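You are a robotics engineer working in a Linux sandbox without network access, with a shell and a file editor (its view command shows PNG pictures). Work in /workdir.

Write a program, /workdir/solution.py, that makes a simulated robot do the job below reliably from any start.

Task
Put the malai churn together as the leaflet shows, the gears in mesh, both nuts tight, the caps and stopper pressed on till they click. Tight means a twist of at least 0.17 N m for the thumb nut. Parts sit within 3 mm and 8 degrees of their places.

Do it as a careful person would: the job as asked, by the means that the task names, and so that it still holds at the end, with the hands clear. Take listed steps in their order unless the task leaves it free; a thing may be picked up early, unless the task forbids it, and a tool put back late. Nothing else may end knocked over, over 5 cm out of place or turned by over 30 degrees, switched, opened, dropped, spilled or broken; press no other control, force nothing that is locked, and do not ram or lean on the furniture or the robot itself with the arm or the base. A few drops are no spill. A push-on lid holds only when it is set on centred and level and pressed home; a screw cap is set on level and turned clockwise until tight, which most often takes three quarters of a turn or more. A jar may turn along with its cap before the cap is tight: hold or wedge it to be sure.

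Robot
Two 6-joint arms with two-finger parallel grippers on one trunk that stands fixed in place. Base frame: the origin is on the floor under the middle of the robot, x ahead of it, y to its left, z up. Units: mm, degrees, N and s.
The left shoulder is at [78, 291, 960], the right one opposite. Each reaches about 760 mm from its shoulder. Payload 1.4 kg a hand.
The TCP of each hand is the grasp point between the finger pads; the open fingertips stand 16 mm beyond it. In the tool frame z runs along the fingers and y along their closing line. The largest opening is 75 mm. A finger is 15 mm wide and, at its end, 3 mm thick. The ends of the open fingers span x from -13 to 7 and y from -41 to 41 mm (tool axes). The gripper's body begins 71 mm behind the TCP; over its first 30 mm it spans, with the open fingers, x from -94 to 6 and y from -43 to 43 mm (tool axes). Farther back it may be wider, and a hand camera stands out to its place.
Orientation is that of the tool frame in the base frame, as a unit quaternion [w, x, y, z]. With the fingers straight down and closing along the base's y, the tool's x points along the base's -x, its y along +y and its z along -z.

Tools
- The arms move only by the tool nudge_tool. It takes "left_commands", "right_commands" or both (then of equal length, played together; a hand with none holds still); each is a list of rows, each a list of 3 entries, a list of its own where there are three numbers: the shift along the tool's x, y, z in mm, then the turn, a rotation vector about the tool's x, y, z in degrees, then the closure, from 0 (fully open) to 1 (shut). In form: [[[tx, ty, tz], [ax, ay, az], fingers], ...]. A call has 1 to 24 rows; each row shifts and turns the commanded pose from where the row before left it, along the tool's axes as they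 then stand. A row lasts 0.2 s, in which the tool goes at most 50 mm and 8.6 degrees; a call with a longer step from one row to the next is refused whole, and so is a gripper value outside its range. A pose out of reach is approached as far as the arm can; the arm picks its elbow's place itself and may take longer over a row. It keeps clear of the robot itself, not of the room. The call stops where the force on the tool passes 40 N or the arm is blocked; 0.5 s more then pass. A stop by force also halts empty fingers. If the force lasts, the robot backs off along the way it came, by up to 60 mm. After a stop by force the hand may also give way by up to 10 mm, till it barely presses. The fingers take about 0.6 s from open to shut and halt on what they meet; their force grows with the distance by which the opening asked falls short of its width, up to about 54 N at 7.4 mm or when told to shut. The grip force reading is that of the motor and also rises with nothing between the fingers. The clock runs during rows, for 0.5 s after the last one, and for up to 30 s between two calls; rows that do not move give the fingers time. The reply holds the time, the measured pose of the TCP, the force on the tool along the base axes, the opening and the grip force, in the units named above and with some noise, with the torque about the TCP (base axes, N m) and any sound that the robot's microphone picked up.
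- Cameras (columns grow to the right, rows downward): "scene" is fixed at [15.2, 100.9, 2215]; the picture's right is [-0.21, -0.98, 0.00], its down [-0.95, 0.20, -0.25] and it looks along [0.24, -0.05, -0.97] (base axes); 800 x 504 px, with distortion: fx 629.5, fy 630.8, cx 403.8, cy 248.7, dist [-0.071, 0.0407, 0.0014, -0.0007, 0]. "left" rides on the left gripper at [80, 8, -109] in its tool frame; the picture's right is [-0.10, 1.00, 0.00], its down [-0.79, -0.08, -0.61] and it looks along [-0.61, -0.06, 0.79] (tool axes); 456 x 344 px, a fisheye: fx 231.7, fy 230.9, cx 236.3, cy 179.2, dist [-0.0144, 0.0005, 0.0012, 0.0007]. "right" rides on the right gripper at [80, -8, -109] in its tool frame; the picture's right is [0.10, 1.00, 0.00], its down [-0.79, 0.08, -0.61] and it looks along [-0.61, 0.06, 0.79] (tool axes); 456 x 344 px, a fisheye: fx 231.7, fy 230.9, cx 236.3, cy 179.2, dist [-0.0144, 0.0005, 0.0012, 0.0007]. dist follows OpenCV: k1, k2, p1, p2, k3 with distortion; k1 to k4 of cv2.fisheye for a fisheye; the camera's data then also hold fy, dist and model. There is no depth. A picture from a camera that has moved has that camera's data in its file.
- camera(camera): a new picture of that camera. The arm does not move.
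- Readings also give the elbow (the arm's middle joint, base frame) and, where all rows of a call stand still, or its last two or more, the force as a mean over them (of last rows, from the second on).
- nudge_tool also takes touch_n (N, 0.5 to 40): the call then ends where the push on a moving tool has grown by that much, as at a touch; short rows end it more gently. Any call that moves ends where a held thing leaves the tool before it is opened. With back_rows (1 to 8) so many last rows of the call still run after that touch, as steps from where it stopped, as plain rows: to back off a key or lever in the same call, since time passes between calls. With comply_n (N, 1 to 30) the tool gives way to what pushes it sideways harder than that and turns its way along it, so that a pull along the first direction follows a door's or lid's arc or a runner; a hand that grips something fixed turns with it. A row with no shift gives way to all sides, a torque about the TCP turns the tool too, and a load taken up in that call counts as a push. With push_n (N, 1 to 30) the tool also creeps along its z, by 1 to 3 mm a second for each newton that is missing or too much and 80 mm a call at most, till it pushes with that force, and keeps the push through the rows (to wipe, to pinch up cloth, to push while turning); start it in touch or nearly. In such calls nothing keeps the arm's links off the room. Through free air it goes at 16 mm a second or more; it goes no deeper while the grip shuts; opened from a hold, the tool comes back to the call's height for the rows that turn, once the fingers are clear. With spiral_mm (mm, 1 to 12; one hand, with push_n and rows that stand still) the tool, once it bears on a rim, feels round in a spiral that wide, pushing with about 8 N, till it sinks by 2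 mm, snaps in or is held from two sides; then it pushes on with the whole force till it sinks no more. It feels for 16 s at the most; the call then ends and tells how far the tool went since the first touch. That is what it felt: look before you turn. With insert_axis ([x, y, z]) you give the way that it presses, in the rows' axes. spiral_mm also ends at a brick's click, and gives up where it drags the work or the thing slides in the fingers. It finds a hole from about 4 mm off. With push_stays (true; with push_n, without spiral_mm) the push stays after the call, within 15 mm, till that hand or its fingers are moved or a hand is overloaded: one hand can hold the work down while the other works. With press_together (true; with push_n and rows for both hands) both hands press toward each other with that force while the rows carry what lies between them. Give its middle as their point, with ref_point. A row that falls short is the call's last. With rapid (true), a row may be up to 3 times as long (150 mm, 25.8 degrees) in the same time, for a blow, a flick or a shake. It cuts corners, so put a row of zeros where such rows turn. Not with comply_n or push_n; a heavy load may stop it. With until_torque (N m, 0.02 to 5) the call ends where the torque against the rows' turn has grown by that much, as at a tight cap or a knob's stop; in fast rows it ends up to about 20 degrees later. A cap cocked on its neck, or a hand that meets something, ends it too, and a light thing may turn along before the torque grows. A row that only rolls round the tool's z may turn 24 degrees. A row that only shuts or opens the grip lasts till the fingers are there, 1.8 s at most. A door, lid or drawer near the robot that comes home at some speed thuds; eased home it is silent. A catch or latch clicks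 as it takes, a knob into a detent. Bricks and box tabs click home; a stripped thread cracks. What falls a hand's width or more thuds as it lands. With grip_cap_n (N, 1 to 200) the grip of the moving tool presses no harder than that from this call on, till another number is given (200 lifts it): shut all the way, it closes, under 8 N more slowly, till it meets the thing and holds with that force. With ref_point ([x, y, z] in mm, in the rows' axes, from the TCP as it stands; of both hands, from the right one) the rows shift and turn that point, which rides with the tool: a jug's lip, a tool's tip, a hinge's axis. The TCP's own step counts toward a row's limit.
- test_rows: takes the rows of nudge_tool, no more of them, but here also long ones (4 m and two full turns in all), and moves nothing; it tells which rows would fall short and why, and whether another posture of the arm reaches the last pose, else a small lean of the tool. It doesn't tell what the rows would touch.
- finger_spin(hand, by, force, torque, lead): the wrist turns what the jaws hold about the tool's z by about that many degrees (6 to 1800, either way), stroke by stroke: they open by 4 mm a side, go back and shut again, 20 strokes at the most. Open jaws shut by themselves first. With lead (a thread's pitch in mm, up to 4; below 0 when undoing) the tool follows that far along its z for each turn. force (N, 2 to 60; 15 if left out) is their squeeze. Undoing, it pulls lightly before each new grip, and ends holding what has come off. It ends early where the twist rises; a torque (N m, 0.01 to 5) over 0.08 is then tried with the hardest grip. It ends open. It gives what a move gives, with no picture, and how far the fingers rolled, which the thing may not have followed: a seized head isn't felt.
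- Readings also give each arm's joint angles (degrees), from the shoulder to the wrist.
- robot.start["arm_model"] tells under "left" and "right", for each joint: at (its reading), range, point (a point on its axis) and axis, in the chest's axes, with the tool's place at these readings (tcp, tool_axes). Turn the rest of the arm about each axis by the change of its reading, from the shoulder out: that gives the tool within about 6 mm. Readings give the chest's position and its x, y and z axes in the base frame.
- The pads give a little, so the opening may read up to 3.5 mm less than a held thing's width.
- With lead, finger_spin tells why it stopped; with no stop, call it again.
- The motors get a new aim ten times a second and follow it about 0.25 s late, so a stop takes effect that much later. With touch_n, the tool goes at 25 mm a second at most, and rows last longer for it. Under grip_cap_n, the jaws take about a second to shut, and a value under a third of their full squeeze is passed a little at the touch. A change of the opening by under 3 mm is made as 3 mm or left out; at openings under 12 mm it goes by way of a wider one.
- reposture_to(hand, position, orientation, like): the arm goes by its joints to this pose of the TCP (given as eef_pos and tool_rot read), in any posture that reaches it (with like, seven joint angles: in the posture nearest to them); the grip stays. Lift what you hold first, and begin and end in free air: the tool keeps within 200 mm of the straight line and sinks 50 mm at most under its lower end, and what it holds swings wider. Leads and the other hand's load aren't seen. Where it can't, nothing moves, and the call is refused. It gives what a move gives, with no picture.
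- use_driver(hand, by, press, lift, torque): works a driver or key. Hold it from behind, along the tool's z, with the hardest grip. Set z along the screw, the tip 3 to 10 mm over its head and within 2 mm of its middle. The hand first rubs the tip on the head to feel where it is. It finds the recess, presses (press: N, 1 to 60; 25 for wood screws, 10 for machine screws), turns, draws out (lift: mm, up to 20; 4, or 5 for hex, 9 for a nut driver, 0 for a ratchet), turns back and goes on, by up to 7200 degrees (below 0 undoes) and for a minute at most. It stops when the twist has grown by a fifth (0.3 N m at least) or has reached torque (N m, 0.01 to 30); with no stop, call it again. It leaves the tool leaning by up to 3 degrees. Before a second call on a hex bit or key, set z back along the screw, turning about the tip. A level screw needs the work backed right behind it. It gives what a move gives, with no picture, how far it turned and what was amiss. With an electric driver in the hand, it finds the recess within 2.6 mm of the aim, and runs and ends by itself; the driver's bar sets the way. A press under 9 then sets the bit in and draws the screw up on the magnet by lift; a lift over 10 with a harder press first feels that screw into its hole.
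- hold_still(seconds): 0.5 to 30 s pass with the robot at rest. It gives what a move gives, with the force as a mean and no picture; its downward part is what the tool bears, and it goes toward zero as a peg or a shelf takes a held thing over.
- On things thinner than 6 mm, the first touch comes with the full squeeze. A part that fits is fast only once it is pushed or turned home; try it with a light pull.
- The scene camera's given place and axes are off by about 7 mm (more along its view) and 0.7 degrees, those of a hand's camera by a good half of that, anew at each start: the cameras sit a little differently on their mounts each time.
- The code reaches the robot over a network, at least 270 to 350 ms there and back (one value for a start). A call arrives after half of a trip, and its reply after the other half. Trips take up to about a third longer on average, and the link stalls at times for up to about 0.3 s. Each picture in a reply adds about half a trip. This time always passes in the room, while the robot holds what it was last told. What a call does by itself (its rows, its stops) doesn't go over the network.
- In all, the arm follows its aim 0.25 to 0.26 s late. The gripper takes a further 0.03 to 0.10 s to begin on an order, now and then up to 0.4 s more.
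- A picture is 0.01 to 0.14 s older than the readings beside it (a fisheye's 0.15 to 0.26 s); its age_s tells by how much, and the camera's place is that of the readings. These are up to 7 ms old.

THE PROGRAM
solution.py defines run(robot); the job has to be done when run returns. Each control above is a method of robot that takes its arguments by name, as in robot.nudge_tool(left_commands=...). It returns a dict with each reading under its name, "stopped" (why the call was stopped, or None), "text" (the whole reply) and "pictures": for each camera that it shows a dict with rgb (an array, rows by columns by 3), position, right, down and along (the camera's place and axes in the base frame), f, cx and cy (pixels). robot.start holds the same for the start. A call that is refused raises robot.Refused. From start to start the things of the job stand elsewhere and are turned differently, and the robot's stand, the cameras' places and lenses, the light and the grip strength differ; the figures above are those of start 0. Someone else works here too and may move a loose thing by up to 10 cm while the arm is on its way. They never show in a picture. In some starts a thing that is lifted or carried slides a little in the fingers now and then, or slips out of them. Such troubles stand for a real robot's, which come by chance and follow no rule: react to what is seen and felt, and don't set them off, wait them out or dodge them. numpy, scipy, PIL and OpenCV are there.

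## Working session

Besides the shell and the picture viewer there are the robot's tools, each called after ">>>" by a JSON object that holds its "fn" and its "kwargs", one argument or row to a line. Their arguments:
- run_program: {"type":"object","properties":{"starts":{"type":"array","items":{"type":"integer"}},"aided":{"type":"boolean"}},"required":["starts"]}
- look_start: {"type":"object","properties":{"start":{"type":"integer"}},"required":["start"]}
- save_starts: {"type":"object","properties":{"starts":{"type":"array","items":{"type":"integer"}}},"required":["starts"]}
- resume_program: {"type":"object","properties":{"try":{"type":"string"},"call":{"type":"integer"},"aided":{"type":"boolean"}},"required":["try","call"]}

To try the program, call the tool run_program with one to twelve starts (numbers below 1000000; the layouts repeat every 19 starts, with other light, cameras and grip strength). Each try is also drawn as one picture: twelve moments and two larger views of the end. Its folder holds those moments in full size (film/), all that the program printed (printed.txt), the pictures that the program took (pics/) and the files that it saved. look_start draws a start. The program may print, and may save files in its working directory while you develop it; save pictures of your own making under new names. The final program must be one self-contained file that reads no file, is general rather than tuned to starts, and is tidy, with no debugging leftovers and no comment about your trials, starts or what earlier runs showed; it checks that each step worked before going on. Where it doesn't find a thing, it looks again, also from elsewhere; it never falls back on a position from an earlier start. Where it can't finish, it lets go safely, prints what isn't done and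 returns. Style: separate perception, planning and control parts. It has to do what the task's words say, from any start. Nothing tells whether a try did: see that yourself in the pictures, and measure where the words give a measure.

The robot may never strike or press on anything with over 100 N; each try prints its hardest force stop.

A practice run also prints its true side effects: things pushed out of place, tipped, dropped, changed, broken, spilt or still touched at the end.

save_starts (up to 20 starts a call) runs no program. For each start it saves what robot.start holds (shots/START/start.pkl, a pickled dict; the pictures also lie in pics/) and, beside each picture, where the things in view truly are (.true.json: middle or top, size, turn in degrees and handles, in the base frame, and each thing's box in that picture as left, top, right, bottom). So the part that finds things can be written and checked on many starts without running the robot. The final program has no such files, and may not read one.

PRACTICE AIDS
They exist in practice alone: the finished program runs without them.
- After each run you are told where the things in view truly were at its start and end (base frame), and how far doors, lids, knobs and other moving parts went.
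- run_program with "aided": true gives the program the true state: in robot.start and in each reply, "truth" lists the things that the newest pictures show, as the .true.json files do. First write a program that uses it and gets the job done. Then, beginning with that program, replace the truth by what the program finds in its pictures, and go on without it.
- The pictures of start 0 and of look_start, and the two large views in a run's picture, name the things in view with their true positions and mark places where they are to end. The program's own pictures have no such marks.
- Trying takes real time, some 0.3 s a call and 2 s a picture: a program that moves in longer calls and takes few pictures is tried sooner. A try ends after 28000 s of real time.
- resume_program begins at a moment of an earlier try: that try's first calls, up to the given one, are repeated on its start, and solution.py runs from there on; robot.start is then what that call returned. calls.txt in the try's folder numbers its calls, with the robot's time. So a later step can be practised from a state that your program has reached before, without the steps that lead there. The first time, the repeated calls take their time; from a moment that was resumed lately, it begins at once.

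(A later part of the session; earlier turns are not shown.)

```bash
cd /workdir; cat src/f_planning.py
```

```text
# ======================================================================================================
# Planning: free ways and places to look from
# ======================================================================================================

ROOMY = 30.0  # clearances are not told apart beyond this
CRUISE = TABLE + 55  # no loose part reaches higher, wherever it may have got to


def gap_between(a, b):
    return (cdist(a[:, :3], b[:, :3]) - a[:, 3:] - b[:, 3]).min()


def body_clearance(tool):
    """How far the open hand is from the robot's body."""
    balls = carried(tool, OPEN_HAND)
    near = balls[balls[:, 0] - balls[:, 3] < SLAB.high[0] + ROOMY]
    return (SLAB.distance(near[:, :3]) - near[:, 3]).min(initial=ROOMY)


class World:
    """Everything that is known to stand on the table or in the robot's way."""

    def __init__(self):
        self.fixtures, self.boards, self.parts = [Body("slab", SLAB, pose())], [], []
        self.front = self.wall = -math.inf
        self.setbacks, self.chance = 0, np.random.default_rng(0)

    def whim(self):
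        """A chance term for ratings. It grows with each setback, so that a plan which has failed gives way to others."""
        return self.chance.normal(0, min(self.setbacks, 4))

    @property
    def bodies(self):
        return self.fixtures + self.boards + self.parts

    def named(self, name):
        return [part for part in self.parts if part.name == name]

    def swapped(self, part, other):
        """A copy of this world with another body instead of a part."""
        world = copy.copy(self)
        world.parts = [other if body is part else body for body in self.parts]
        return world

    def near(self, body):
        """The other bodies that may hide some of this one."""
        return [b for b in self.boards + self.parts if b is not body and b.distance(body.middle[None])[0] < body.solid.radius + 30]

    def on_table(self, xy, margin=0.0):
        """Whether these places are on the table, and not behind the leaflet's foot or far from both boards."""
        P = np.concatenate([xy, np.full(xy.shape[:-1] + (1,), TABLE + 5)], -1).reshape(-1, 3)
        near = self.board_distance(P) < 260
        clear = np.min([body.distance(P) for body in self.fixtures], axis=0) > max(margin, 12)
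        return (near & clear & (P[:, 0] > self.front + margin) & (P[:, 1] > self.wall + margin)).reshape(xy.shape[:-1])

    def board_distance(self, P):
        return np.min([board.distance(P.reshape(-1, 3)) for board in self.boards], axis=0).reshape(P.shape[:-1])

    def ground(self, P):
        """The height of the table or the board under each point."""
        on = [np.all(np.abs(apply(inv(board.T), P)[:, :2]) < BOARD.high[:2] - 1, axis=1) for board in self.boards]
        return np.where(np.any(on, axis=0), BOARD_TOP, TABLE)

    def ground_gap(self, body):
        """How far a body is above the table and the boards; negative if it is sunk into them."""
        P = apply(body.T, body.solid.points)
        return min(P[:, 2].min() - TABLE, self.board_distance(P).min())

    def ledges(self, point, reach):
        """The outward directions of the boards' edges that are within reach of a point."""
        for board in self.boards:
            local = apply(inv(board.T), point)
            beyond = np.abs(local[:2]) - BOARD.high[:2]
            for k in (0, 1):
                if abs(beyond[k]) < reach and beyond[1 - k] < reach:
                    yield board.T[:3, k] * np.sign(local[k])

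    def ledge_distance(self, P):
        beyond = [(np.abs(apply(inv(board.T), P)[:, :2]) - BOARD.high[:2] + 1).max(1) for board in self.boards]
        return np.abs(beyond).min(0)

    def room(self, P, part):
        """How far each point is from all that stands on the table, the part and the boards apart."""
        return np.min([body.distance(P) for body in self.fixtures + self.parts if body is not part], axis=0)

    def clearance(self, balls, ignore=(), floor=TABLE):
        gap = min(ROOMY, (balls[:, 2] - balls[:, 3]).min() - floor, (balls[:, 1] - balls[:, 3]).min() - self.wall - 10)
        for body in self.bodies:
            if body not in ignore:
                near = np.linalg.norm(balls[:, :3] - body.middle, axis=1) - balls[:, 3] < body.solid.radius + gap
                if near.any():
                    gap = min(gap, (body.distance(balls[near, :3]) - balls[near, 3]).min())
        return gap


class Planner:
    """Plans for one arm, with the other arm at its resting place."""

    def __init__(self, world, arm, width=None, ignore=()):
        self.world, self.arm, self.kin = world, arm, arm.kin
        self.hand = hand_balls(arm.width if width is None else width)
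        self.hand[self.hand[:, 2] < -30, 3] += 3.0
        self.ignore, self.cargo = list(ignore), np.zeros((0, 4))
        if arm.held:
            points = arm.held.body.solid.points
            points = apply(arm.held.T, points[::len(points) // 120 + 1])
            self.cargo = np.c_[points, np.zeros(len(points))]
            self.ignore.append(arm.held.body)
        other = arm.rig.other(arm)
        strangers = other.balls(other.home)
        self.strangers = strangers[(strangers[:, 3] > 6) | (np.arange(len(strangers)) % 4 == 0)]

    def clearance(self, q, laden=True, floor=TABLE):
        T = self.kin.fk(q)
        hand = np.vstack([carried(T, self.hand)] + [carried(T, self.cargo)] * laden)
        upper, fore = self.kin.link_balls(q)
        balls = np.vstack([hand, fore])
        return min(self.world.clearance(balls, self.ignore, floor), gap_between(balls, self.strangers) - 8.0,
                   gap_between(hand, upper) + 8.0, body_clearance(T))

    def rate(self, T, away=None, graze=0.0):
        """How well the tool can stand at T and come there from T shifted by away; None if it can't.

        The hand may come nearer to things than usual by graze."""
        away = -30 * T[:3, 2] if away is None else away
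        q = self.kin.ik(T)
        if q is None or self.clearance(q, False) < -1.2 - graze:
            return None
        high, near = (self.kin.ik(shifted(T, d)) for d in (away, 5 * unit(away)))
        if high is None or near is None:
            return None
        room = min(self.clearance(near, False), self.clearance(high, False))
        slack = min(np.minimum(p - self.kin.limits[:, 0], self.kin.limits[:, 1] - p).min() for p in (q, high))
        if room < 1.0 - graze or body_clearance(T) < 12 and not self.arm.admits(high, q):
            return None
        return min(room, 6.0) + min(slack, 20) / 5 - abs(q[5]) / 40 - max(0, 45 - q[2]) / 10 + self.world.whim() / 2

    def straight(self, A, B, step=15.0):
        """Postures along a straight line of the tool, or None."""
        x = difference(B, A)
        count = math.ceil(max(np.linalg.norm(x[:3]) / step, np.linalg.norm(x[3:]) / 5, 1))
        leg = [self.kin.ik(nudged(A, x * k / count), 0.0) for k in range(1, count + 1)]
        return None if any(q is None for q in leg) else leg

    def sweep(self, a, b):
        """Postures between two postures."""
        count = math.ceil(max(np.abs(b - a)[:3].max() / 2.5, np.abs(b - a).max() / 7, 1))
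        return [a + (b - a) * k / count for k in range(1, count + 1)]

    def raised(self, q, height, gap=-math.inf):
        """A leg from the posture up to a height; it slants where plumb up is out of reach or not free by the gap."""
        T = self.kin.fk(q)
        if height < T[2, 3] + 5:
            return []
        inward, least = unit((self.kin.foot - T[:3, 3]) * [1, 1, 0]), min(body_clearance(T), 10.0) - 2.5
        for pull in [inward * k for k in (0, 8, 20, -20, 45, -45, 80, -80, 130)] + [EX * k for k in (30, 60, 100)]:
            leg = self.straight(T, shifted(T, pull + EZ * (height - T[2, 3])))
            if leg and self.free(leg, gap) and all(body_clearance(self.kin.fk(p)) > least for p in leg):
                return leg
        return None

    def free(self, leg, gap, floor=TABLE):
        return gap == -math.inf or all(self.clearance(q, floor=floor) >= gap for q in leg[::-1])

    def route(self, start, goal, margin=15.0, cruise=CRUISE):
        """Legs that bring the arm from posture to posture by the lowest free way, or None."""
        ends = [min(margin, self.clearance(q)) - 2.0 for q in (start, goal)]
        low = min(self.kin.fk(q)[2, 3] for q in (start, goal))
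        for height in low + np.array([0, 25, 50, 80, 110, 140, 180, 230, 290]):
            up, down = self.raised(start, height, ends[0]), self.raised(goal, height, ends[1])
            if up is None or down is None:
                continue
            across = self.sweep((up or [start])[-1], (down or [goal])[-1])
            short = np.abs(across[-1] - start).max() < 8
            if self.free(across, min(ends)) if short else self.free(across, margin - 2.0, cruise - margin):
                return [leg for leg in (up, across, down[-2::-1] + [goal] if down else []) if leg]
        return None

    def detour(self, start, goal):
        """Legs from posture to posture by way of the arm's resting place, or None."""
        halves = self.route(start, self.arm.home, 8.0), self.route(self.arm.home, goal, 8.0)
        return None if None in halves else halves[0] + halves[1]

    def stroke(self, point):
        """The longest run of postures in which the tool turns clockwise round the plumb line through a point."""
        outward, runs = heading(point - self.kin.foot), [[]]
        for slant in (0, 10, 18):
            turns = [rot(EZ * (outward + yaw)) @ rot(-EY * slant) @ DOWN for yaw in range(100, -101, -10)]
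            postures = [self.kin.ik(pose(point + EZ * slant / 12 - R @ PAD, R), 6.0) for R in turns]
            groups = itertools.groupby(postures, lambda q: q is not None and self.clearance(q, False) > 1)
            runs += [list(run) for free, run in groups if free]
            if max(map(len, runs)) > 10:
                break
        return max(runs, key=len)

    def viewpoint(self, target, size, bearing):
        """A posture from which the camera sees all within size of the target, looking about along the bearing."""
        outward = heading(target - self.kin.foot)
        tall = [body for body in self.world.parts + self.world.fixtures if body.distance(target[None])[0] > 12]
        for distance in (115 + size) * np.array([1, 1.15, 1.35, 1.65, 2.1]):
            above = min(26.0, 40 - math.degrees(size / distance))
            for slope, swerve in ((36, 0), (36, 20), (36, -20), (48, 0), (22, 0), (48, 30), (48, -30), (8, 0)):
                eye = target + rot(EZ * (bearing + swerve)) @ rot(-EY * slope) @ EZ * distance
                if any(body.solid.hides(apply(inv(body.T), target[None]), apply(inv(body.T), eye))[0] for body in tall):
                    continue
                for rise, turn in itertools.product((above, above - 10), (0, 0.4)):
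                    yaw = bearing + swerve + turn * wrap(outward - bearing - swerve)
                    R = rot(EZ * yaw) @ rot(-EY * (slope + rise - 37)) @ DOWN
                    q = self.kin.ik(pose(eye - R @ self.arm.mount[:3, 3], R))
                    if q is not None and self.clearance(q, floor=CRUISE - 18) >= 18:
                        return q
        return None


# ======================================================================================================
# Planning: grips, and places to put things down
# ======================================================================================================

def side_grips(part, scant=False):
    """The grips from any side that suit how the part lies, each with how far the tool leans for it.

    Scant ones, for tight corners, come at more finely graded angles, and hold a standing part higher up."""
    R, foot, lift = part.T[:3, :3], part.bottom, 2 * (part.flat and part.solid.high[2] > 12)
    for full in itertools.chain(*(from_any_side(*pinch) for pinch in PINCHES[part.name])):
        closing, along = R[2] @ full.T[:3, 1:3]
        if abs(closing) < (0.36 if part.name == "paddle" else 0.27) and along < -0.55:
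            for grip in [lifted(full, lift * R[2], angle) for angle in (-3.3, 0, 3.3)] if scant else [full]:
                balls = carried(grip.T, hand_balls(grip.width + 2))
                if lowest(part.T, balls) > foot - 1.2 and (part.solid.distance(balls[:, :3]) - balls[:, 3]).min() > -1:
                    yield grip, lean(part.T @ grip.T)


def lowest(T, balls):
    return (apply(T, balls[:, :3])[:, 2] - balls[:, 3]).min()


def placings(world, arm, part, churn, place):
    """For each grip with which the arm can reach the part's place: (how well, the grip, the part's yaw there)."""
    grips = UPRIGHT_GRIPS[part.name]
    planner, rated = Planner(world, arm, grips[0].width + 8, [part]), {}
    seats = {yaw: churn.seat(place, yaw, place.drop) for yaw in churn.yaws(place)}
    away = churn.hover(place, 0)[:3, 3] - churn.seat(place, 0, place.drop)[:3, 3]
    for grip, (yaw, seat) in itertools.product(grips, seats.items()):
        key = tuple(np.round((seat @ grip.T)[:3].ravel(), 2))
        if key not in rated:
            rated[key] = planner.rate(seat @ grip.T, away)
        if rated[key] is not None:
            yield rated[key] - grip.cost, grip, yaw


def plan_mount(world, arm, part, churn, place):
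    """The best grip and yaw with which the arm can take the part straight to its place, or None."""
    if tilt(part.T) > 4:
        return None
    planner = Planner(world, arm, UPRIGHT_GRIPS[part.name][0].width + 12, [part])
    pick = functools.lru_cache(None)(lambda grip: planner.rate(part.T @ grip.T))
    return strongest((pick(grip) + rating, grip, yaw) for rating, grip, yaw in placings(world, arm, part, churn, place)
                     if pick(grip) is not None)


def transfers(world, arm, part, options, count, graze=0.0):
    """The first workable ones of some options, each (cost, grip, poses for the part), as (score, grip, pose)."""
    planners = functools.lru_cache(lambda width: Planner(world, arm, width + 12, [part]))
    picks = functools.lru_cache(None)(lambda grip: planners(grip.width).rate(part.T @ grip.T, graze=graze))
    found = []
    for cost, grip, poses in sorted(options, key=lambda option: option[0] + world.whim() / 2):
        if picks(grip) is not None:
            rated = [(planners(grip.width).rate(T @ grip.T), T) for T in poses]
            workable = [(picks(grip) + rating - cost, grip, T) for rating, T in rated if rating is not None]
            found, count = found + workable, count - bool(workable)
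            if count == 0:
                break
    return sorted(found, key=lambda option: -option[0])


def free_spots(world, arms, part):
    """A few places apart from each other where the part can be put down within the arms' easy reach, the best first."""
    xy, radius = Plan((150, -600), (600, 650), 15.0).xy.reshape(-1, 2), part.solid.radius
    P = np.c_[xy, np.zeros(len(xy))][world.on_table(xy, radius + 35)]
    P[:, 2] = world.ground(P)
    room, ledge = world.room(P + 8 * EZ, part) - radius, world.ledge_distance(P) - min(radius, 60)
    stretch = np.max([np.abs(level_distance(P, arm.kin.foot) - 350) for arm in arms], axis=0)
    score = np.minimum(room, 50) + np.minimum(ledge, 30) + 2 * (P[:, 2] - TABLE) - stretch / 4 - (stretch / 40) ** 3
    score[(room < 5) | (ledge < 3)] = -np.inf
    for _ in range(3):
        if np.isfinite(score).any():
            spot = P[np.argmax(score)]
            yield spot
            score[level_distance(P, spot) < 60] = -np.inf


def ways_down(part, grips, spot, tilts):
    """Options for putting the part down at a spot, tilted by one of the tilts so that the tool leans the less."""
    kind = KINDS[part.name]
    for grip, pick_lean in grips:
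        flip = rot(EX * 180) if kind.two_faced and grip.T[2, 2] > 0 else np.eye(3)
        along = flip @ grip.T[:3, 2]
        axis = unit(np.cross(along, -EZ)) if abs(along[2]) < 0.999 else flip @ grip.T[:3, 1]
        axis = EX * math.copysign(1, axis[0]) if kind.bladed and abs(along[2]) < 0.7 else axis
        hidden = apply(inv(grip.T), kind.centre)[0] < -10
        for angle in tilts:
            R = rot(axis * angle) @ flip
            T = pose(-R @ kind.centre * [1, 1, 0] - EZ * (part.solid.points @ R[2]).min(), R)
            put_lean = lean(T @ grip.T)
            if put_lean < 64 and lowest(T @ grip.T, hand_balls(grip.width + 4)) > -1:
                cost = grip.cost + (pick_lean / 30) ** 2 + (put_lean / 30) ** 2 + abs(wrap(angle, 90)) / 8 + 4 * hidden
                yield cost, grip, (upright(spot, yaw) @ T for yaw, T in zip(range(0, 360, 20), itertools.repeat(T)))


def plan_upright(world, arm, part, taker, graze=0.0, scant=False, count=6):
    """Grips, and poses in which to put the part down within the taker's reach so that it comes to stand on its foot."""
    grips, tilts = list(side_grips(part, scant)), range(0, KINDS[part.name].rights + 1, 5)
    spots = itertools.islice(free_spots(world, [arm, taker], part), count)
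    return next(filter(None, (transfers(world, arm, part, ways_down(part, grips, spot, tilts), count, graze) for spot in spots)), [])


def plan_sideways(world, arm, part, taker, graze=0.0, scant=False):
    """Likewise for laying the part on its side, such that the taker can then set it upright."""
    grips = list(side_grips(part, scant))
    for spot in free_spots(world, [arm, taker], part) if KINDS[part.name].sides else ():
        for option in transfers(world, arm, part, ways_down(part, grips, spot, (80, 90, 100)), 4, graze)[:12]:
            T = option[2]
            lying = part.at(pose(T[:3, 3], swing(T[:3, 2], unit(T[:3, 2] * [1, 1, 0])) @ T[:3, :3]))
            if plan_upright(world.swapped(part, lying), taker, lying, taker, count=1):
                return [option]
    return []


def likely_grips(planner, part):
    """A sample of all grips on a part, and those that come nearest to being free."""
    grips = [grip for grip, _ in side_grips(part, True)]
    postures = [(planner.kin.ik(part.T @ grip.T), grip) for grip in grips]
    gaps = [(planner.clearance(q, False), grip) for q, grip in postures if q is not None]
    return grips[::len(grips) // 60 + 1] + [grip for _, grip in sorted(gaps, key=lambda gap: -gap[0])[:150]]


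def open_ways(world, part):
    """Shifts by which a part can slide along its ground."""
    P, ground = apply(part.T, part.solid.points[::4]) + EZ, world.ground(part.middle[None])
    for shift in np.vstack([np.c_[circle(distance, n=12), np.zeros(12)] for distance in (8, 16, 28, 50, 80, 110)]):
        swept = np.vstack([P + shift * share for share in np.linspace(0.2, 1, 5)])
        clear = world.board_distance(swept).min() > 0 and world.room(swept, part).min() > 1
        if clear and world.ground(part.middle + shift[None]) == ground and world.on_table(P[:, :2] + shift[:2], 8).all():
            yield shift


def on_top(part, R, way):
    """The tool's pose, turned by R, with the shut fingertips on a low part; None if that is no way to move it."""
    P = apply(part.T, part.solid.points)
    top = P[P[:, 2] > P[:, 2].max() - 1].mean(0)
    return pose(top - R @ TIPS, R) if top[2] < part.bottom + 9 and lean(pose(R=R)) < 32 else None


def behind(part, R, way, gap=4.0):
    """Likewise with the fingertips a gap behind the part's foot; None if they would meet it higher up and tip it over."""
    tips = carried(pose(R=R), hand_balls(0.0))
    bottom = lowest(np.eye(4), tips)
    low = tips[tips[:, 2] < bottom + 6]
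    reach = low[:, :3] @ way + low[:, 3]
    front = low[reach > reach.max() - 1, :3].mean(0)
    depth = ((part.middle - apply(part.T, part.solid.points)) @ way).max()
    xy = part.middle - front - way * (depth + gap + reach.max() - front @ way)
    T = pose([*xy[:2], part.bottom + 1.5 - bottom], R)
    balls = carried(T, hand_balls(0.0))
    return T if (part.distance(balls[:, :3]) - balls[:, 3]).min() > gap - 1 else None


def plan_drag(world, arm, part):
    """A move along the ground that brings a part within more grips: its score, the stance, and the tool's poses; or None."""
    shut, opened = Planner(world, arm, 0.0, [part]), Planner(world, arm, PINCHES[part.name][0][0] + 12, [part])
    turns = [rot(EZ * yaw) @ rot(EX * roll) @ rot(EY * slant) @ DOWN
             for roll, slant, yaw in itertools.product((0, 15, -15, 30, -30, 45, -45), SLANTS, ANY_YAW)]
    turns = (R for R in turns if shut.rate(pose(part.middle + 5 * EZ - R @ TIPS, R), graze=1.0) is not None)
    turns, grips, plans = list(itertools.islice(turns, 60)), likely_grips(opened, part), []
    for shift in open_ways(world, part) if turns else ():
        count = sum(opened.rate(shifted(part.T, shift) @ grip.T, graze=1.5) is not None for grip in grips)
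        way, foot = unit(shift), arm.kin.foot
        swung = rot(EZ * wrap(heading(part.middle + shift - foot) - heading(part.middle - foot)))
        for stance, R, turn in itertools.product((on_top, behind), turns, (np.eye(3), swung)) if count else ():
            start, end = stance(part, R, way), stance(part.at(shifted(part.T, shift + 4 * way * (stance is behind))), turn @ R, way)
            if all(T is not None and shut.rate(T, graze=1.0) is not None for T in (start, end)):
                plans.append((math.log(count) - np.linalg.norm(shift) / 30 + world.whim() / 4, stance, start, end))
                break
    return strongest(plans)


def handiest(plans, world, taker, part, grips):
    """The first plan after which the taker can take the part by one of the grips, or else the very first."""
    planner = Planner(world, taker, grips[0].width + 12, [part])
    for plan in plans:
        T = plan[2]
        settled = pose(T[:3, 3], swing(T[:3, 2], EZ) @ T[:3, :3])
        if tilt(T) > 45 or sum(planner.rate(settled @ grip.T) is not None for grip in grips) >= len(grips) / 3:
            return plan
    return plans[0]


def awkwardness(T, arms):
    """By how much the places on a pot at T are too far from the arms, or too near."""
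    middles = [level_distance(T[:3, 3], arm.kin.foot) for arm in arms]
    studs = apply(T, [[STUD, 0, 0], [-STUD, 0, 0]])
    reaches = level_distance(studs, arms[1].kin.foot)
    return max(*middles, reaches.max() - 15, 400) - 400 + 290 - min(*middles, reaches.min() + 30, studs[:, 0].min() + 35, 290)


def plan_pot(world, arms, pot):
    """An arm, a grip and a pose that bring the pot within easy reach of both arms, or None if that gains little."""
    xy = Plan((220, -150), (460, 151), 10.0).xy.reshape(-1, 2)
    P = np.c_[xy, np.full(len(xy), TABLE)][world.on_table(xy, 75)]
    P = P[(world.ground(P) == TABLE) & (world.ledge_distance(P) > 70)]
    goals = [(awkwardness(T, arms) + 2 * max(0, 115 - room) + level_distance(p, pot.T[:3, 3]) / 20 + abs(turn) / 8, T)
             for p, room in zip(P, world.room(P + 15 * EZ, pot)) if room > 75
             for turn in (0, 25, -25, 50, -50, 75, -75) for T in [upright(p, heading(pot.T[:3, 0]) + turn)]]
    goals = sorted((goal for goal in goals if goal[0] < awkwardness(pot.T, arms) - 35), key=lambda goal: goal[0])[:80:4]
    options = [(cost / 5 + (pick_lean / 15) ** 2, grip, [T]) for grip, pick_lean in side_grips(pot) for cost, T in goals]
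    plans = [(score, arm, grip, T) for arm in arms for score, grip, T in transfers(world, arm, pot, options, 12)[:1]]
    return strongest(plans)
```

```bash
cd /workdir; cat src/a_geometry.py src/b_things.py | cut -c1-200
```

```text
"""Puts the malai churn together with two arms, guided by the hand cameras.

Parts of this file: geometry, models (the things and the robot), perception, planning, control, the job.
Units: mm, degrees, N. Poses are 4 x 4 matrices in the base frame unless said otherwise.
"""
import contextlib
import copy
import functools
import itertools
import math

import cv2
import numpy as np
from scipy.linalg import block_diag
from scipy.spatial.distance import cdist
from scipy.spatial.transform import Rotation

# ======================================================================================================
# Geometry
# ======================================================================================================

EX, EY, EZ = np.eye(3)
DOWN = np.diag([-1.0, 1.0, -1.0])


def unit(v):
    v = np.asarray(v, float)
    return v / np.maximum(np.linalg.norm(v, axis=-1, keepdims=True), 1e-12)


def wrap(angle, period=360.0):
    return (angle + period / 2) % period - period / 2


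def ramp(x, low, high):
    return np.clip((x - low) / (high - low), 0, 1)


def heading(v):
    return math.degrees(math.atan2(v[1], v[0]))


def angle_between(a, b):
    return math.degrees(math.acos(np.clip(unit(a) @ unit(b), -1, 1)))


def rot(v):
    return cv2.Rodrigues(np.radians(np.asarray(v, float)))[0]


def rotvec(R):
    return np.degrees(cv2.Rodrigues(np.ascontiguousarray(R))[0].ravel())


def swing(a, b):
    """The smallest rotation that takes direction a to direction b."""
    axis = np.cross(a, b)
    if np.linalg.norm(axis) < 1e-9:
        axis = np.cross(a, [0.6, 0.8, 0.0])
    return rot(unit(axis) * angle_between(a, b))


def pose(p=(0, 0, 0), R=None):
    T = np.eye(4)
    T[:3, 3] = p
    if R is not None:
        T[:3, :3] = R
    return T


def upright(p, yaw=0.0):
    return pose(p, rot(EZ * yaw))


def inv(T):
    return np.linalg.inv(T)


def apply(T, P):
    return np.asarray(P, float) @ T[:3, :3].T + T[:3, 3]


def shifted(T, d):
    return pose(T[:3, 3] + d, T[:3, :3])


def backed(tool, by):
    return shifted(tool, -by * tool[:3, 2])


def nudged(T, x):
    """T shifted by x[:3] and turned about its own origin by x[3:], both along the outer axes."""
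    return pose(T[:3, 3] + x[:3], rot(x[3:]) @ T[:3, :3])


def difference(T, origin):
    """The x for which nudged(origin, x) is T."""
    return np.concatenate([T[:3, 3] - origin[:3, 3], rotvec(T[:3, :3] @ origin[:3, :3].T)])


def tilt(T):
    return angle_between(T[:3, 2], EZ)


def lean(tool):
    return 180 - tilt(tool)


def level_distance(a, b):
    return np.linalg.norm(np.asarray(a)[..., :2] - np.asarray(b)[..., :2], axis=-1)


def strongest(options):
    """Of tuples that begin with a score, the one with the highest score, or None."""
    return max(options, key=lambda option: option[0], default=None)


def circle(r, x=0.0, y=0.0, n=36):
    a = np.arange(n) * 2 * np.pi / n
    return np.c_[x + r * np.cos(a), y + r * np.sin(a)]


def hexagon(flats):
    return circle(flats / math.sqrt(3), n=6)


def rectangle(x0, x1, y0, y1):
    return np.array([[x1, y1], [x0, y1], [x0, y0], [x1, y0]], float)


def toothed(teeth, profile):
    """An outline that repeats profile, a list of (share of the pitch, radius)."""
    share, r = np.array(profile).T
    a = (np.arange(teeth)[:, None] + share) * 2 * np.pi / teeth
    return np.c_[(r * np.cos(a)).ravel(), (r * np.sin(a)).ravel()]


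def eared(r, reach, half, rounded=False, n=30):
    """The outline of a disc with two opposite tabs along x."""
    a = np.linspace(1, -1, n + 1) * (math.asin(half / r) - np.pi / 2) + np.pi / 2
    end = np.linspace(-np.pi / 2, np.pi / 2, 13)
    tab = np.c_[reach - half + half * np.cos(end), half * np.sin(end)] if rounded else [[reach, -half], [reach, half]]
    side = np.vstack([tab, np.c_[r * np.cos(a), r * np.sin(a)]])
    return np.vstack([side, -side])


def prism(z0, z1, outline, *holes, top=None):
    """A slice of a solid; with top, its outline tapers to that one on the way up."""
    return z0, z1, [(outline, outline if top is None else top)] + [(h[::-1], h[::-1]) for h in holes]


class Solid:
    """A union of prisms, kept as points along its edges and as a stack of distance maps."""

    def __init__(self, *prisms, spacing=1.2, cell=0.25):
        self.prisms, self.cell = prisms, cell
        self.sample_edges(spacing)
        self.low, self.high = self.points.min(0) - 1, self.points.max(0) + 1
        self.middle = (self.low + self.high) / 2
        self.radius = np.linalg.norm(self.points - self.middle, axis=1).max()
        self.rasterise()
        self.find_exposed_edges()

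    def sample_edges(self, spacing):
        rows = []
        for z0, z1, loops in self.prisms:
            for low, high in loops:
                A, B = np.c_[low, np.full(len(low), z0)], np.c_[high, np.full(len(low), z1)]
                side = unit(np.cross(np.roll(A, -1, 0) - A, B - A))
                flat = np.tile(EZ, (len(A), 1))
                for a, b, other in ((A, np.roll(A, -1, 0), -flat), (B, np.roll(B, -1, 0), flat),
                                    (A, B, np.roll(side, 1, 0))):
                    length = np.linalg.norm(b - a, axis=1)
                    count = np.maximum(1, np.round(length / spacing + 0.013)).astype(int)
                    i = np.repeat(np.arange(len(a)), count)
                    t = (np.arange(len(i)) - (np.cumsum(count) - count)[i] + 0.5) / count[i]
                    rows.append(np.c_[a[i] + (b - a)[i] * t[:, None], unit(b - a)[i], side[i], other[i],
                                      (length / count)[i]])
        rows = np.vstack(rows)
        self.points, self.tangents, self.n1, self.n2 = (rows[:, i:i + 3].copy() for i in (0, 3, 6, 9))
        self.lengths = rows[:, 12]

    def rasterise(self):
        self.levels = np.unique([z for p in self.prisms for z in p[:2]])
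        self.corner = self.low[:2] - 2 * self.cell
        size = np.ceil((self.high - self.low)[:2] / self.cell).astype(int) + 5
        self.volume = np.zeros((len(self.levels) + 1, size[1], size[0]), bool)
        for z0, z1, loops in self.prisms:
            outlines = [np.round((top - self.corner) / self.cell * 16).astype(np.int32) for _, top in loops]
            mask = cv2.fillPoly(np.zeros(size[::-1], np.uint8), outlines, 1, shift=4)
            self.volume[np.searchsorted(self.levels, z0) + 1:np.searchsorted(self.levels, z1) + 1] |= mask > 0
        reach = lambda mask: cv2.distanceTransform(mask.astype(np.uint8), cv2.DIST_L2, 5)
        self.maps = np.array([reach(~mask) - reach(mask) for mask in self.volume[1:-1]]) * self.cell

    def find_exposed_edges(self):
        cosines = (self.n1 * self.n2).sum(1)
        self.sharp = cosines < 0.85
        probe = lambda way: self.contains(self.points + 2 * self.cell * way)
        over_face = lambda own, other: own + unit(own * cosines[:, None] - other)
        corner, beside, below = map(probe, (self.n1 + self.n2, over_face(self.n1, self.n2), over_face(self.n2, self.n1)))
        level = np.abs(self.tangents[:, 2]) < 1e-6
        standing = self.sharp & corner & ~beside & level
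        self.exposed = standing | ~(corner | self.sharp & (beside | below))
        self.n2[standing] *= -1
        self.outward = unit(self.n1 + self.n2)
        self.concave = standing | self.sharp & ~level & (np.cross(self.n2, self.n1)[:, 2] < 0)

    def cells(self, P):
        at = (P[..., :2] - self.corner) / self.cell
        held = np.clip(at, 0, np.array(self.volume.shape[:0:-1]) - 1)
        return np.rint(held[..., 1]).astype(int), np.rint(held[..., 0]).astype(int), (at - held) * self.cell

    def contains(self, P):
        row, column, _ = self.cells(P)
        return self.volume[np.searchsorted(self.levels, P[..., 2]), row, column]

    def distance(self, P):
        """Signed distance of each point from the solid."""
        row, column, beyond = self.cells(P)
        flat, beyond = self.maps[:, row, column], np.linalg.norm(beyond, axis=1)
        flat = np.where(beyond > 0, np.hypot(flat, beyond), flat)
        height = np.maximum(self.levels[:-1, None] - P[:, 2], P[:, 2] - self.levels[1:, None])
        return (np.hypot(np.maximum(flat, 0), np.maximum(height, 0)) + np.minimum(np.maximum(flat, height), 0)).min(0)

    def hides(self, P, eye):
        """Which of the points have some of the solid between them and the eye."""
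        d = eye - P
        d = np.where(np.abs(d) < 1e-9, 1e-9, d)
        a, b = (self.low - P) / d, (self.high - P) / d
        near, far = np.minimum(a, b).max(1).clip(0, 1), np.maximum(a, b).min(1).clip(0, 1)
        hit = far > near
        if hit.any():
            steps = int(((far - near) * np.linalg.norm(d, axis=1))[hit].max() / 1.5) + 3
            t = near[hit, None] + (far - near)[hit, None] * np.linspace(0, 1, steps)
            hit[hit] = self.contains(P[hit, None] + t[..., None] * d[hit, None]).any(1)
        return hit

    def visible(self, eye):
        """Indices of the edge points seen from the eye, and which of them lie on an occluding edge."""
        d = eye - self.points
        f1, f2 = (d * self.n1).sum(1) > 0, (d * self.n2).sum(1) > 0
        i = np.flatnonzero(((f1 != f2) & ~self.concave | self.sharp & f1 & f2) & self.exposed)
        i = i[~self.hides(self.points[i] + 2 * self.cell * self.outward[i], eye)]
        return i, f1[i] != f2[i]


class Body:
    """A solid at a pose. It is flat if it stands on one of its ends; the score tells how surely it was recognised."""

    score = 1.0

    def __init__(self, name, solid, T, flat=True):
        self.name, self.solid, self.T, self.flat = name, solid, T, flat

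    @property
    def middle(self):
        return apply(self.T, self.solid.middle)

    @property
    def bottom(self):
        return apply(self.T, self.solid.points)[:, 2].min()

    def at(self, T):
        return Body(self.name, self.solid, T, self.flat)

    def turned(self, yaw):
        return self.at(self.T @ upright(0 * EZ, yaw))

    def distance(self, P):
        return self.solid.distance(apply(inv(self.T), P))


class Held:
    """A body that a hand has taken from its origin and holds by a grip, at the pose T in the tool frame.

    The anchor is that pose as it was when the body last came to rest between the fingers."""

    def __init__(self, body, grip, T):
        self.body, self.origin, self.grip, self.borne = body, body.T, grip, 0.0
        self.T = self.anchor = T

    def body_at(self, tool):
        return self.body.at(tool @ self.T)


def move(things, T):
    for thing in things:
        thing.T = T @ thing.T


# ======================================================================================================
# Models: the things
# ======================================================================================================

TIP = 16.0  # how far the fingertips stand beyond the TCP
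TIPS, PAD = TIP * EZ, (TIP - 4) * EZ  # the points between the fingertips, and between the pads that pinch small parts
TABLE = 740.0
BOARD_TOP = 750.0
SLAB = Solid(prism(845, 897, rectangle(-80, 164, -428, 428)), spacing=20, cell=2)
BOARD = Solid(prism(0, 9.8, rectangle(-139.1, 139.1, -124.1, 124.1)), spacing=4, cell=1)
LEAFLET = Solid(*[prism(z, z + 45, rectangle(0.55 * z - 5, 205, -218, 218)) for z in range(0, 270, 45)], spacing=30, cell=3)

STUD, AXLE, FILLER, HANDLE = 73.2, 44.1, -36.1, 22.7  # distances from the middle of pot, lid or crank gear
SOCKET_TOP, RIM, STUD_TOP = 26.4, 85.5, 104.3
PIVOT, COLLAR, SPINDLE_TOP = 10.0, 20.5, 120.5
LID_TOP, BOSS_TOP, AXLE_TOP = 6.0, 11.5, 37.3
PITCH, TIGHT = 1.0, 0.17  # of the nuts: mm a turn, and N m
NUT_PINCH, NUT_OPENING = 10.0 * EZ, 47.0
HOLDER = (90.5, 70.7)  # the spindle's holder, from the middle of its board


def gear(teeth, *flank):
    """A gear's outline; flank lists (share of the pitch, radius) from a tooth's tip to its root."""
    return toothed(teeth, [(-share, r) for share, r in flank[::-1]] + list(flank))


def pin(z0, z1, z2, r, tip, x=0.0, y=0.0):
    return prism(z0, z1, circle(r, x, y, 24)), prism(z1, z2, circle(r, x, y, 24), top=circle(tip, x, y, 24))


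def cap(r, tip):
    return Solid(prism(0, 11.6, circle(r), circle(5.2)), prism(11.6, 15.1, circle(r), top=circle(tip)))


SOLIDS = {
    "pot": Solid(prism(0, 2.8, circle(56.3, n=72)), prism(2.8, 84, circle(56.3, n=72), circle(54.5, n=72)),
                 prism(84, RIM, eared(58.2, 84.1, 11.3), circle(54.7, n=72)),
                 prism(RIM, STUD_TOP, circle(2.5, STUD, n=16)), prism(RIM, STUD_TOP, circle(2.5, -STUD, n=16)),
                 prism(2.8, SOCKET_TOP, circle(10.8), circle(4.8, n=24)), spacing=2.0, cell=0.4),
    "holder": Solid(prism(0, 18.3, circle(12), circle(4.8, n=24))),
    "spindle": Solid(prism(0, COLLAR, circle(4, n=24)), prism(COLLAR, 24.7, circle(8.9)), prism(24.7, 117.7, hexagon(8.1)),
                     prism(117.7, SPINDLE_TOP, hexagon(8.1), top=hexagon(5.1))),
    "paddle": Solid(prism(0, 18.3, circle(10.9), hexagon(8.75)[::-1, ::-1]), prism(0, 18.3, rectangle(8, 45, -1.75, 1.75)),
                    prism(0, 18.3, rectangle(-45, -8, -1.75, 1.75))),
    "spacer": Solid(prism(0, 8, circle(9.85), circle(5.55))),
    "lid": Solid(prism(0, LID_TOP, eared(59.3, 86.4, 13.1, True), circle(3.7, STUD, n=16), circle(3.7, -STUD, n=16),
                       circle(8.4), circle(10.4, 0, FILLER)), prism(LID_TOP, BOSS_TOP, circle(9.1, 0, AXLE)),
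                 *pin(BOSS_TOP, 35.3, AXLE_TOP, 4.9, 3.8, y=AXLE), spacing=2.0, cell=0.4),
    "ring": Solid(prism(0, 4, circle(11.35), circle(5.55))),
    "bush": Solid(prism(0, 6.2, circle(8), circle(5.55)), prism(6.2, 13.9, circle(11.8), circle(5.55))),
    "stopper": Solid(prism(0, 6, circle(10)), prism(6, 15.8, circle(13))),
    "nut": Solid(prism(0, 4.3, circle(7.5), circle(4)), prism(4.3, 15.1, circle(12.55), circle(4))),
    "crank": Solid(prism(0, 9.1, gear(26, (0.03, 33.7), (0.16, 31.85), (0.3, 28.25)), circle(5.65)),
                   prism(9.1, 12.7, circle(8.8), circle(5.65)), *pin(9.1, 38, 42.1, 7.4, 5.1, y=HANDLE)),
    "gear": Solid(prism(0, 10.1, gear(10, (0.04, 14.25), (0.13, 13.07), (0.33, 9.4)), hexagon(8.7)),
                  prism(10.1, 18.1, circle(9.2), hexagon(8.7))),
    "spindle cap": cap(7.95, 5.2),
    "axle cap": cap(9.1, 6.3),
}


class Kind:
    """How a loose part looks and may lie.

    patch: the radius of its coloured patch; height: that of its middle; yaws: turns to try when it stands;
    twins: turns that leave its outline alike; sides: tilts at which it lies on level ground; leans: tilts at which it
    may rest on a board's edge; rights: the tilt from which it surely falls back onto its foot; holes: the height and
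    radius of each mouth that looks dark."""

    def __init__(self, colour, patch, height, yaws=(0,), twins=(), sides=(90,), leans=(15, 28, 40, 54, 68), rights=20,
                 holes=(), two_faced=False, bladed=False):
        self.colour, self.patch, self.centre, self.yaws, self.twins = colour, patch, EZ * height, yaws, twins
        self.sides = [rot(EY * a) @ rot(EX * 90 * bladed) for a in sides]
        self.leans, self.rights, self.holes, self.two_faced, self.bladed = leans, rights, holes, two_faced, bladed


KINDS = {
    "lid": Kind("teal", 55, 4, range(0, 180, 10), (0, 180), (), (8,), 10),
    "crank": Kind("red", 30, 5, (0, 7), [k * 360 / 26 for k in range(26)], (), (9, 16)),
    "paddle": Kind("blue", 13, 9.15, range(0, 180, 10), (), (11.7, 0, -11.7), (12, 30), 35, two_faced=True, bladed=True),
    "spacer": Kind("red", 10, 4, rights=35, two_faced=True),
    "gear": Kind("yellow", 12, 8, (0, 18), range(0, 180, 36), (90, 122), rights=30),
    "bush": Kind("yellow", 12, 9, sides=(90, 58.5)),
    "nut": Kind("black", 11, 9.7, sides=(90, 40.4), holes=[(0, 4), (15.1, 4)]),
    "axle cap": Kind("black", 11, 7.5, holes=[(0, 5.2)]),
    "spindle cap": Kind("orange", 8, 7.5, holes=[(0, 5.2)]),
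    "stopper": Kind("grey", 12, 10, sides=(90, 63.4)),
    "ring": Kind("white", 11, 2, rights=35, two_faced=True),
}
LOOKALIKES = [("gear", "bush"), ("nut", "axle cap"), ("stopper", "ring")]
WEIGHTS = {"pot": 11.0, "spindle": 0.5, "lid": 0.8, "crank": 0.4}  # N; the other parts weigh next to nothing
ANY_YAW = range(0, 360, 15)
SLANTS = (0, 13, -13, 26, -26)


class Grip:
    """A way to hold a part: the tool's pose T in the part's frame, the pinched point and the part's width there.

    The tool may end up higher by slack."""

    def __init__(self, T, pinch, width, slack=1.0, cost=0.0):
        self.T, self.pinch, self.width, self.slack, self.cost = T, np.array(pinch, float), width, slack, cost


def from_above(width, tips, slack=2.0, at=(0, 0), yaws=ANY_YAW):
    """Grips round the upright line through at, plumb or slanting, with the fingertips at the height tips."""
    grips, pinch = [], np.array([*at, tips + 4])
    for slant, yaw in itertools.product(SLANTS, yaws):
        R, offset = rot(EZ * yaw) @ rot(-EY * slant) @ DOWN, slant / 10
        reach = (4 - (5.6 - abs(offset)) * abs(R[2, 0])) / -R[2, 2]
        grips.append(Grip(pose(pinch - R @ [offset, 0, TIP - reach], R), pinch, width, slack, abs(slant) / 5))
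    return grips


def from_any_side(width, pinch, closings=None, reaches=(9, 6, 3), offsets=(0, 3, -3, -6)):
    """Grips that pinch a point along one of the closing lines, with the fingertips past it by one of the reaches."""
    for closing in np.c_[circle(1, n=24), np.zeros(24)] if closings is None else closings:
        for angle in range(0, 360, 10):
            z = rot(closing * angle) @ (EX if closing[2] else -EZ)
            R = np.array([np.cross(closing, z), closing, z]).T
            for reach, offset in itertools.product(reaches, offsets):
                if offset >= -3 - 0.9 * reach:
                    cost = (9 - reach + abs(offset)) / 3 + 8 * abs(closing[1] * closing[2])
                    yield Grip(pose(pinch + R @ [-offset, 0, reach - TIP], R), pinch, width, cost=cost)


def lifted(grip, shift, angle):
    """The grip shifted, and turned about its closing line by an angle."""
    pinch = grip.pinch + shift
    T = pose(pinch, rot(grip.T[:3, 1] * angle)) @ pose(-grip.pinch) @ grip.T
    return Grip(T, pinch, grip.width, cost=grip.cost + 2)


def turned_about_z(axis, yaws):
    return [rot(EZ * yaw) @ axis for yaw in yaws]


PAST_THE_LID = range(-150, -29, 15)  # at these yaws the camera sees the pot beside the lid in the hand
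ACROSS_PADDLE = (0, 180, 15, -15, 165, 195, 30, -30, 150, 210)
ACROSS_BLADE = [rot(EX * skew) @ EZ for skew in (0, 180, 18, -18, 162, 198)]
UPRIGHT_GRIPS = {
    "spindle": from_above(8.1, 88.0, 4, yaws=range(0, 360, 60)),
    "paddle": from_above(21.8, 7.0, 3, yaws=ACROSS_PADDLE),
    "spacer": from_above(19.7, 1.0),
    "lid": from_above(9.8, 15.0, at=(0, AXLE), yaws=PAST_THE_LID),
    "ring": from_above(22.7, 0.0, 0.5),
    "bush": from_above(23.6, 8.0, 1.7),
    "stopper": from_above(26.0, 8.5),
    "nut": from_above(25.1, 5.0, 2.5),
    "crank": from_above(14.8, 18.0, 3, (0, HANDLE)),
    "gear": from_above(18.4, 11.5, 1.5),
    "spindle cap": from_above(15.9, 3.5),
    "axle cap": from_above(18.2, 3.5),
}
PINCHES = {
    "pot": [(4.5, (55.4 * c, 55.4 * s, 76), turned_about_z(np.array([c, s, 0]), (0, 180)), (9,), (0,))
            for c, s in circle(1, n=12) if abs(s) > 0.6],
    "spindle": [(8.1, (0, 0, 100), turned_about_z(EY, range(0, 360, 60)))],
    "paddle": [(21.8, (0, 0, 12), turned_about_z(EY, ACROSS_PADDLE)), (18.3, (25, 0, 9.15), ACROSS_BLADE, (7, 4), (0,)),
               (18.3, (-25, 0, 9.15), ACROSS_BLADE, (7, 4), (0,))],
    "spacer": [(19.7, (0, 0, 4))],
    "lid": [(9.8, (0, AXLE, 24))],
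    "ring": [(22.7, (0, 0, 2), None, (6, 3, 1.5))],
    "bush": [(23.6, (0, 0, 10))],
    "stopper": [(26.0, (0, 0, 11))],
    "nut": [(25.1, (0, 0, 9.7))],
    "crank": [(14.8, (0, HANDLE, 27))],
    "gear": [(28.0, (0, 0, 5.5))],
    "spindle cap": [(15.9, (0, 0, 7))],
    "axle cap": [(18.2, (0, 0, 7))],
}


class Place:
    """Where a part goes: onto its host at xy and the height z, turned by one of the yaws.

    It gets there through mouths, each a host, the height of its top and how near to aim at it, and is let go drop
    above its seat. Then it may have to be pressed or screwed home."""

    def __init__(self, name, host, xy, z, mouths, yaws=ANY_YAW, drop=0.0, home=None):
        self.name, self.host, self.xy, self.z, self.mouths = name, host, xy, z, mouths
        self.yaws, self.drop, self.home, self.pressed = yaws, drop, home, home in ("push", "click")


MIDDLE = (0, 0)
IN_POT, ON_STUDS, ON_SPINDLE = ("pot", SOCKET_TOP, 0.5), ("pot", STUD_TOP, 0.6), ("spindle", SPINDLE_TOP, 0.8)
IN_LID, ON_AXLE = ("lid", LID_TOP, 0.45), ("lid", AXLE_TOP, 0.7)
LEAFLET_STEPS = [
    Place("spindle", "pot", MIDDLE, SOCKET_TOP - COLLAR, [IN_POT], (30, 210)),
    Place("paddle", "spindle", MIDDLE, 24.7, [ON_SPINDLE], (-30, 150), 12),
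    Place("spacer", "spindle", MIDDLE, 43.0, [ON_SPINDLE], drop=6),
    Place("paddle", "spindle", MIDDLE, 51.0, [ON_SPINDLE], (30, 210), 4),
    Place("lid", "pot", MIDDLE, RIM, [ON_SPINDLE, ON_STUDS], (0, 180)),
    Place("ring", "lid", (0, AXLE), BOSS_TOP, [ON_AXLE], drop=4),
    Place("bush", "lid", MIDDLE, LID_TOP - 6.2, [ON_SPINDLE, IN_LID], home="push"),
    Place("stopper", "lid", (0, FILLER), LID_TOP - 6.0, [IN_LID], home="click"),
    Place("nut", "pot", (STUD, 0), RIM + LID_TOP, [ON_STUDS], drop=6, home="screw"),
    Place("nut", "pot", (-STUD, 0), RIM + LID_TOP, [ON_STUDS], drop=6, home="screw"),
    Place("crank", "lid", (0, AXLE), BOSS_TOP + 4, [ON_AXLE], (0,)),
    Place("gear", "spindle", MIDDLE, 93.4, [ON_SPINDLE], range(0, 360, 60)),
    Place("spindle cap", "spindle", MIDDLE, 112.0, [ON_SPINDLE], home="click"),
    Place("axle cap", "lid", (0, AXLE), 28.2, [ON_AXLE], home="click"),
]
```

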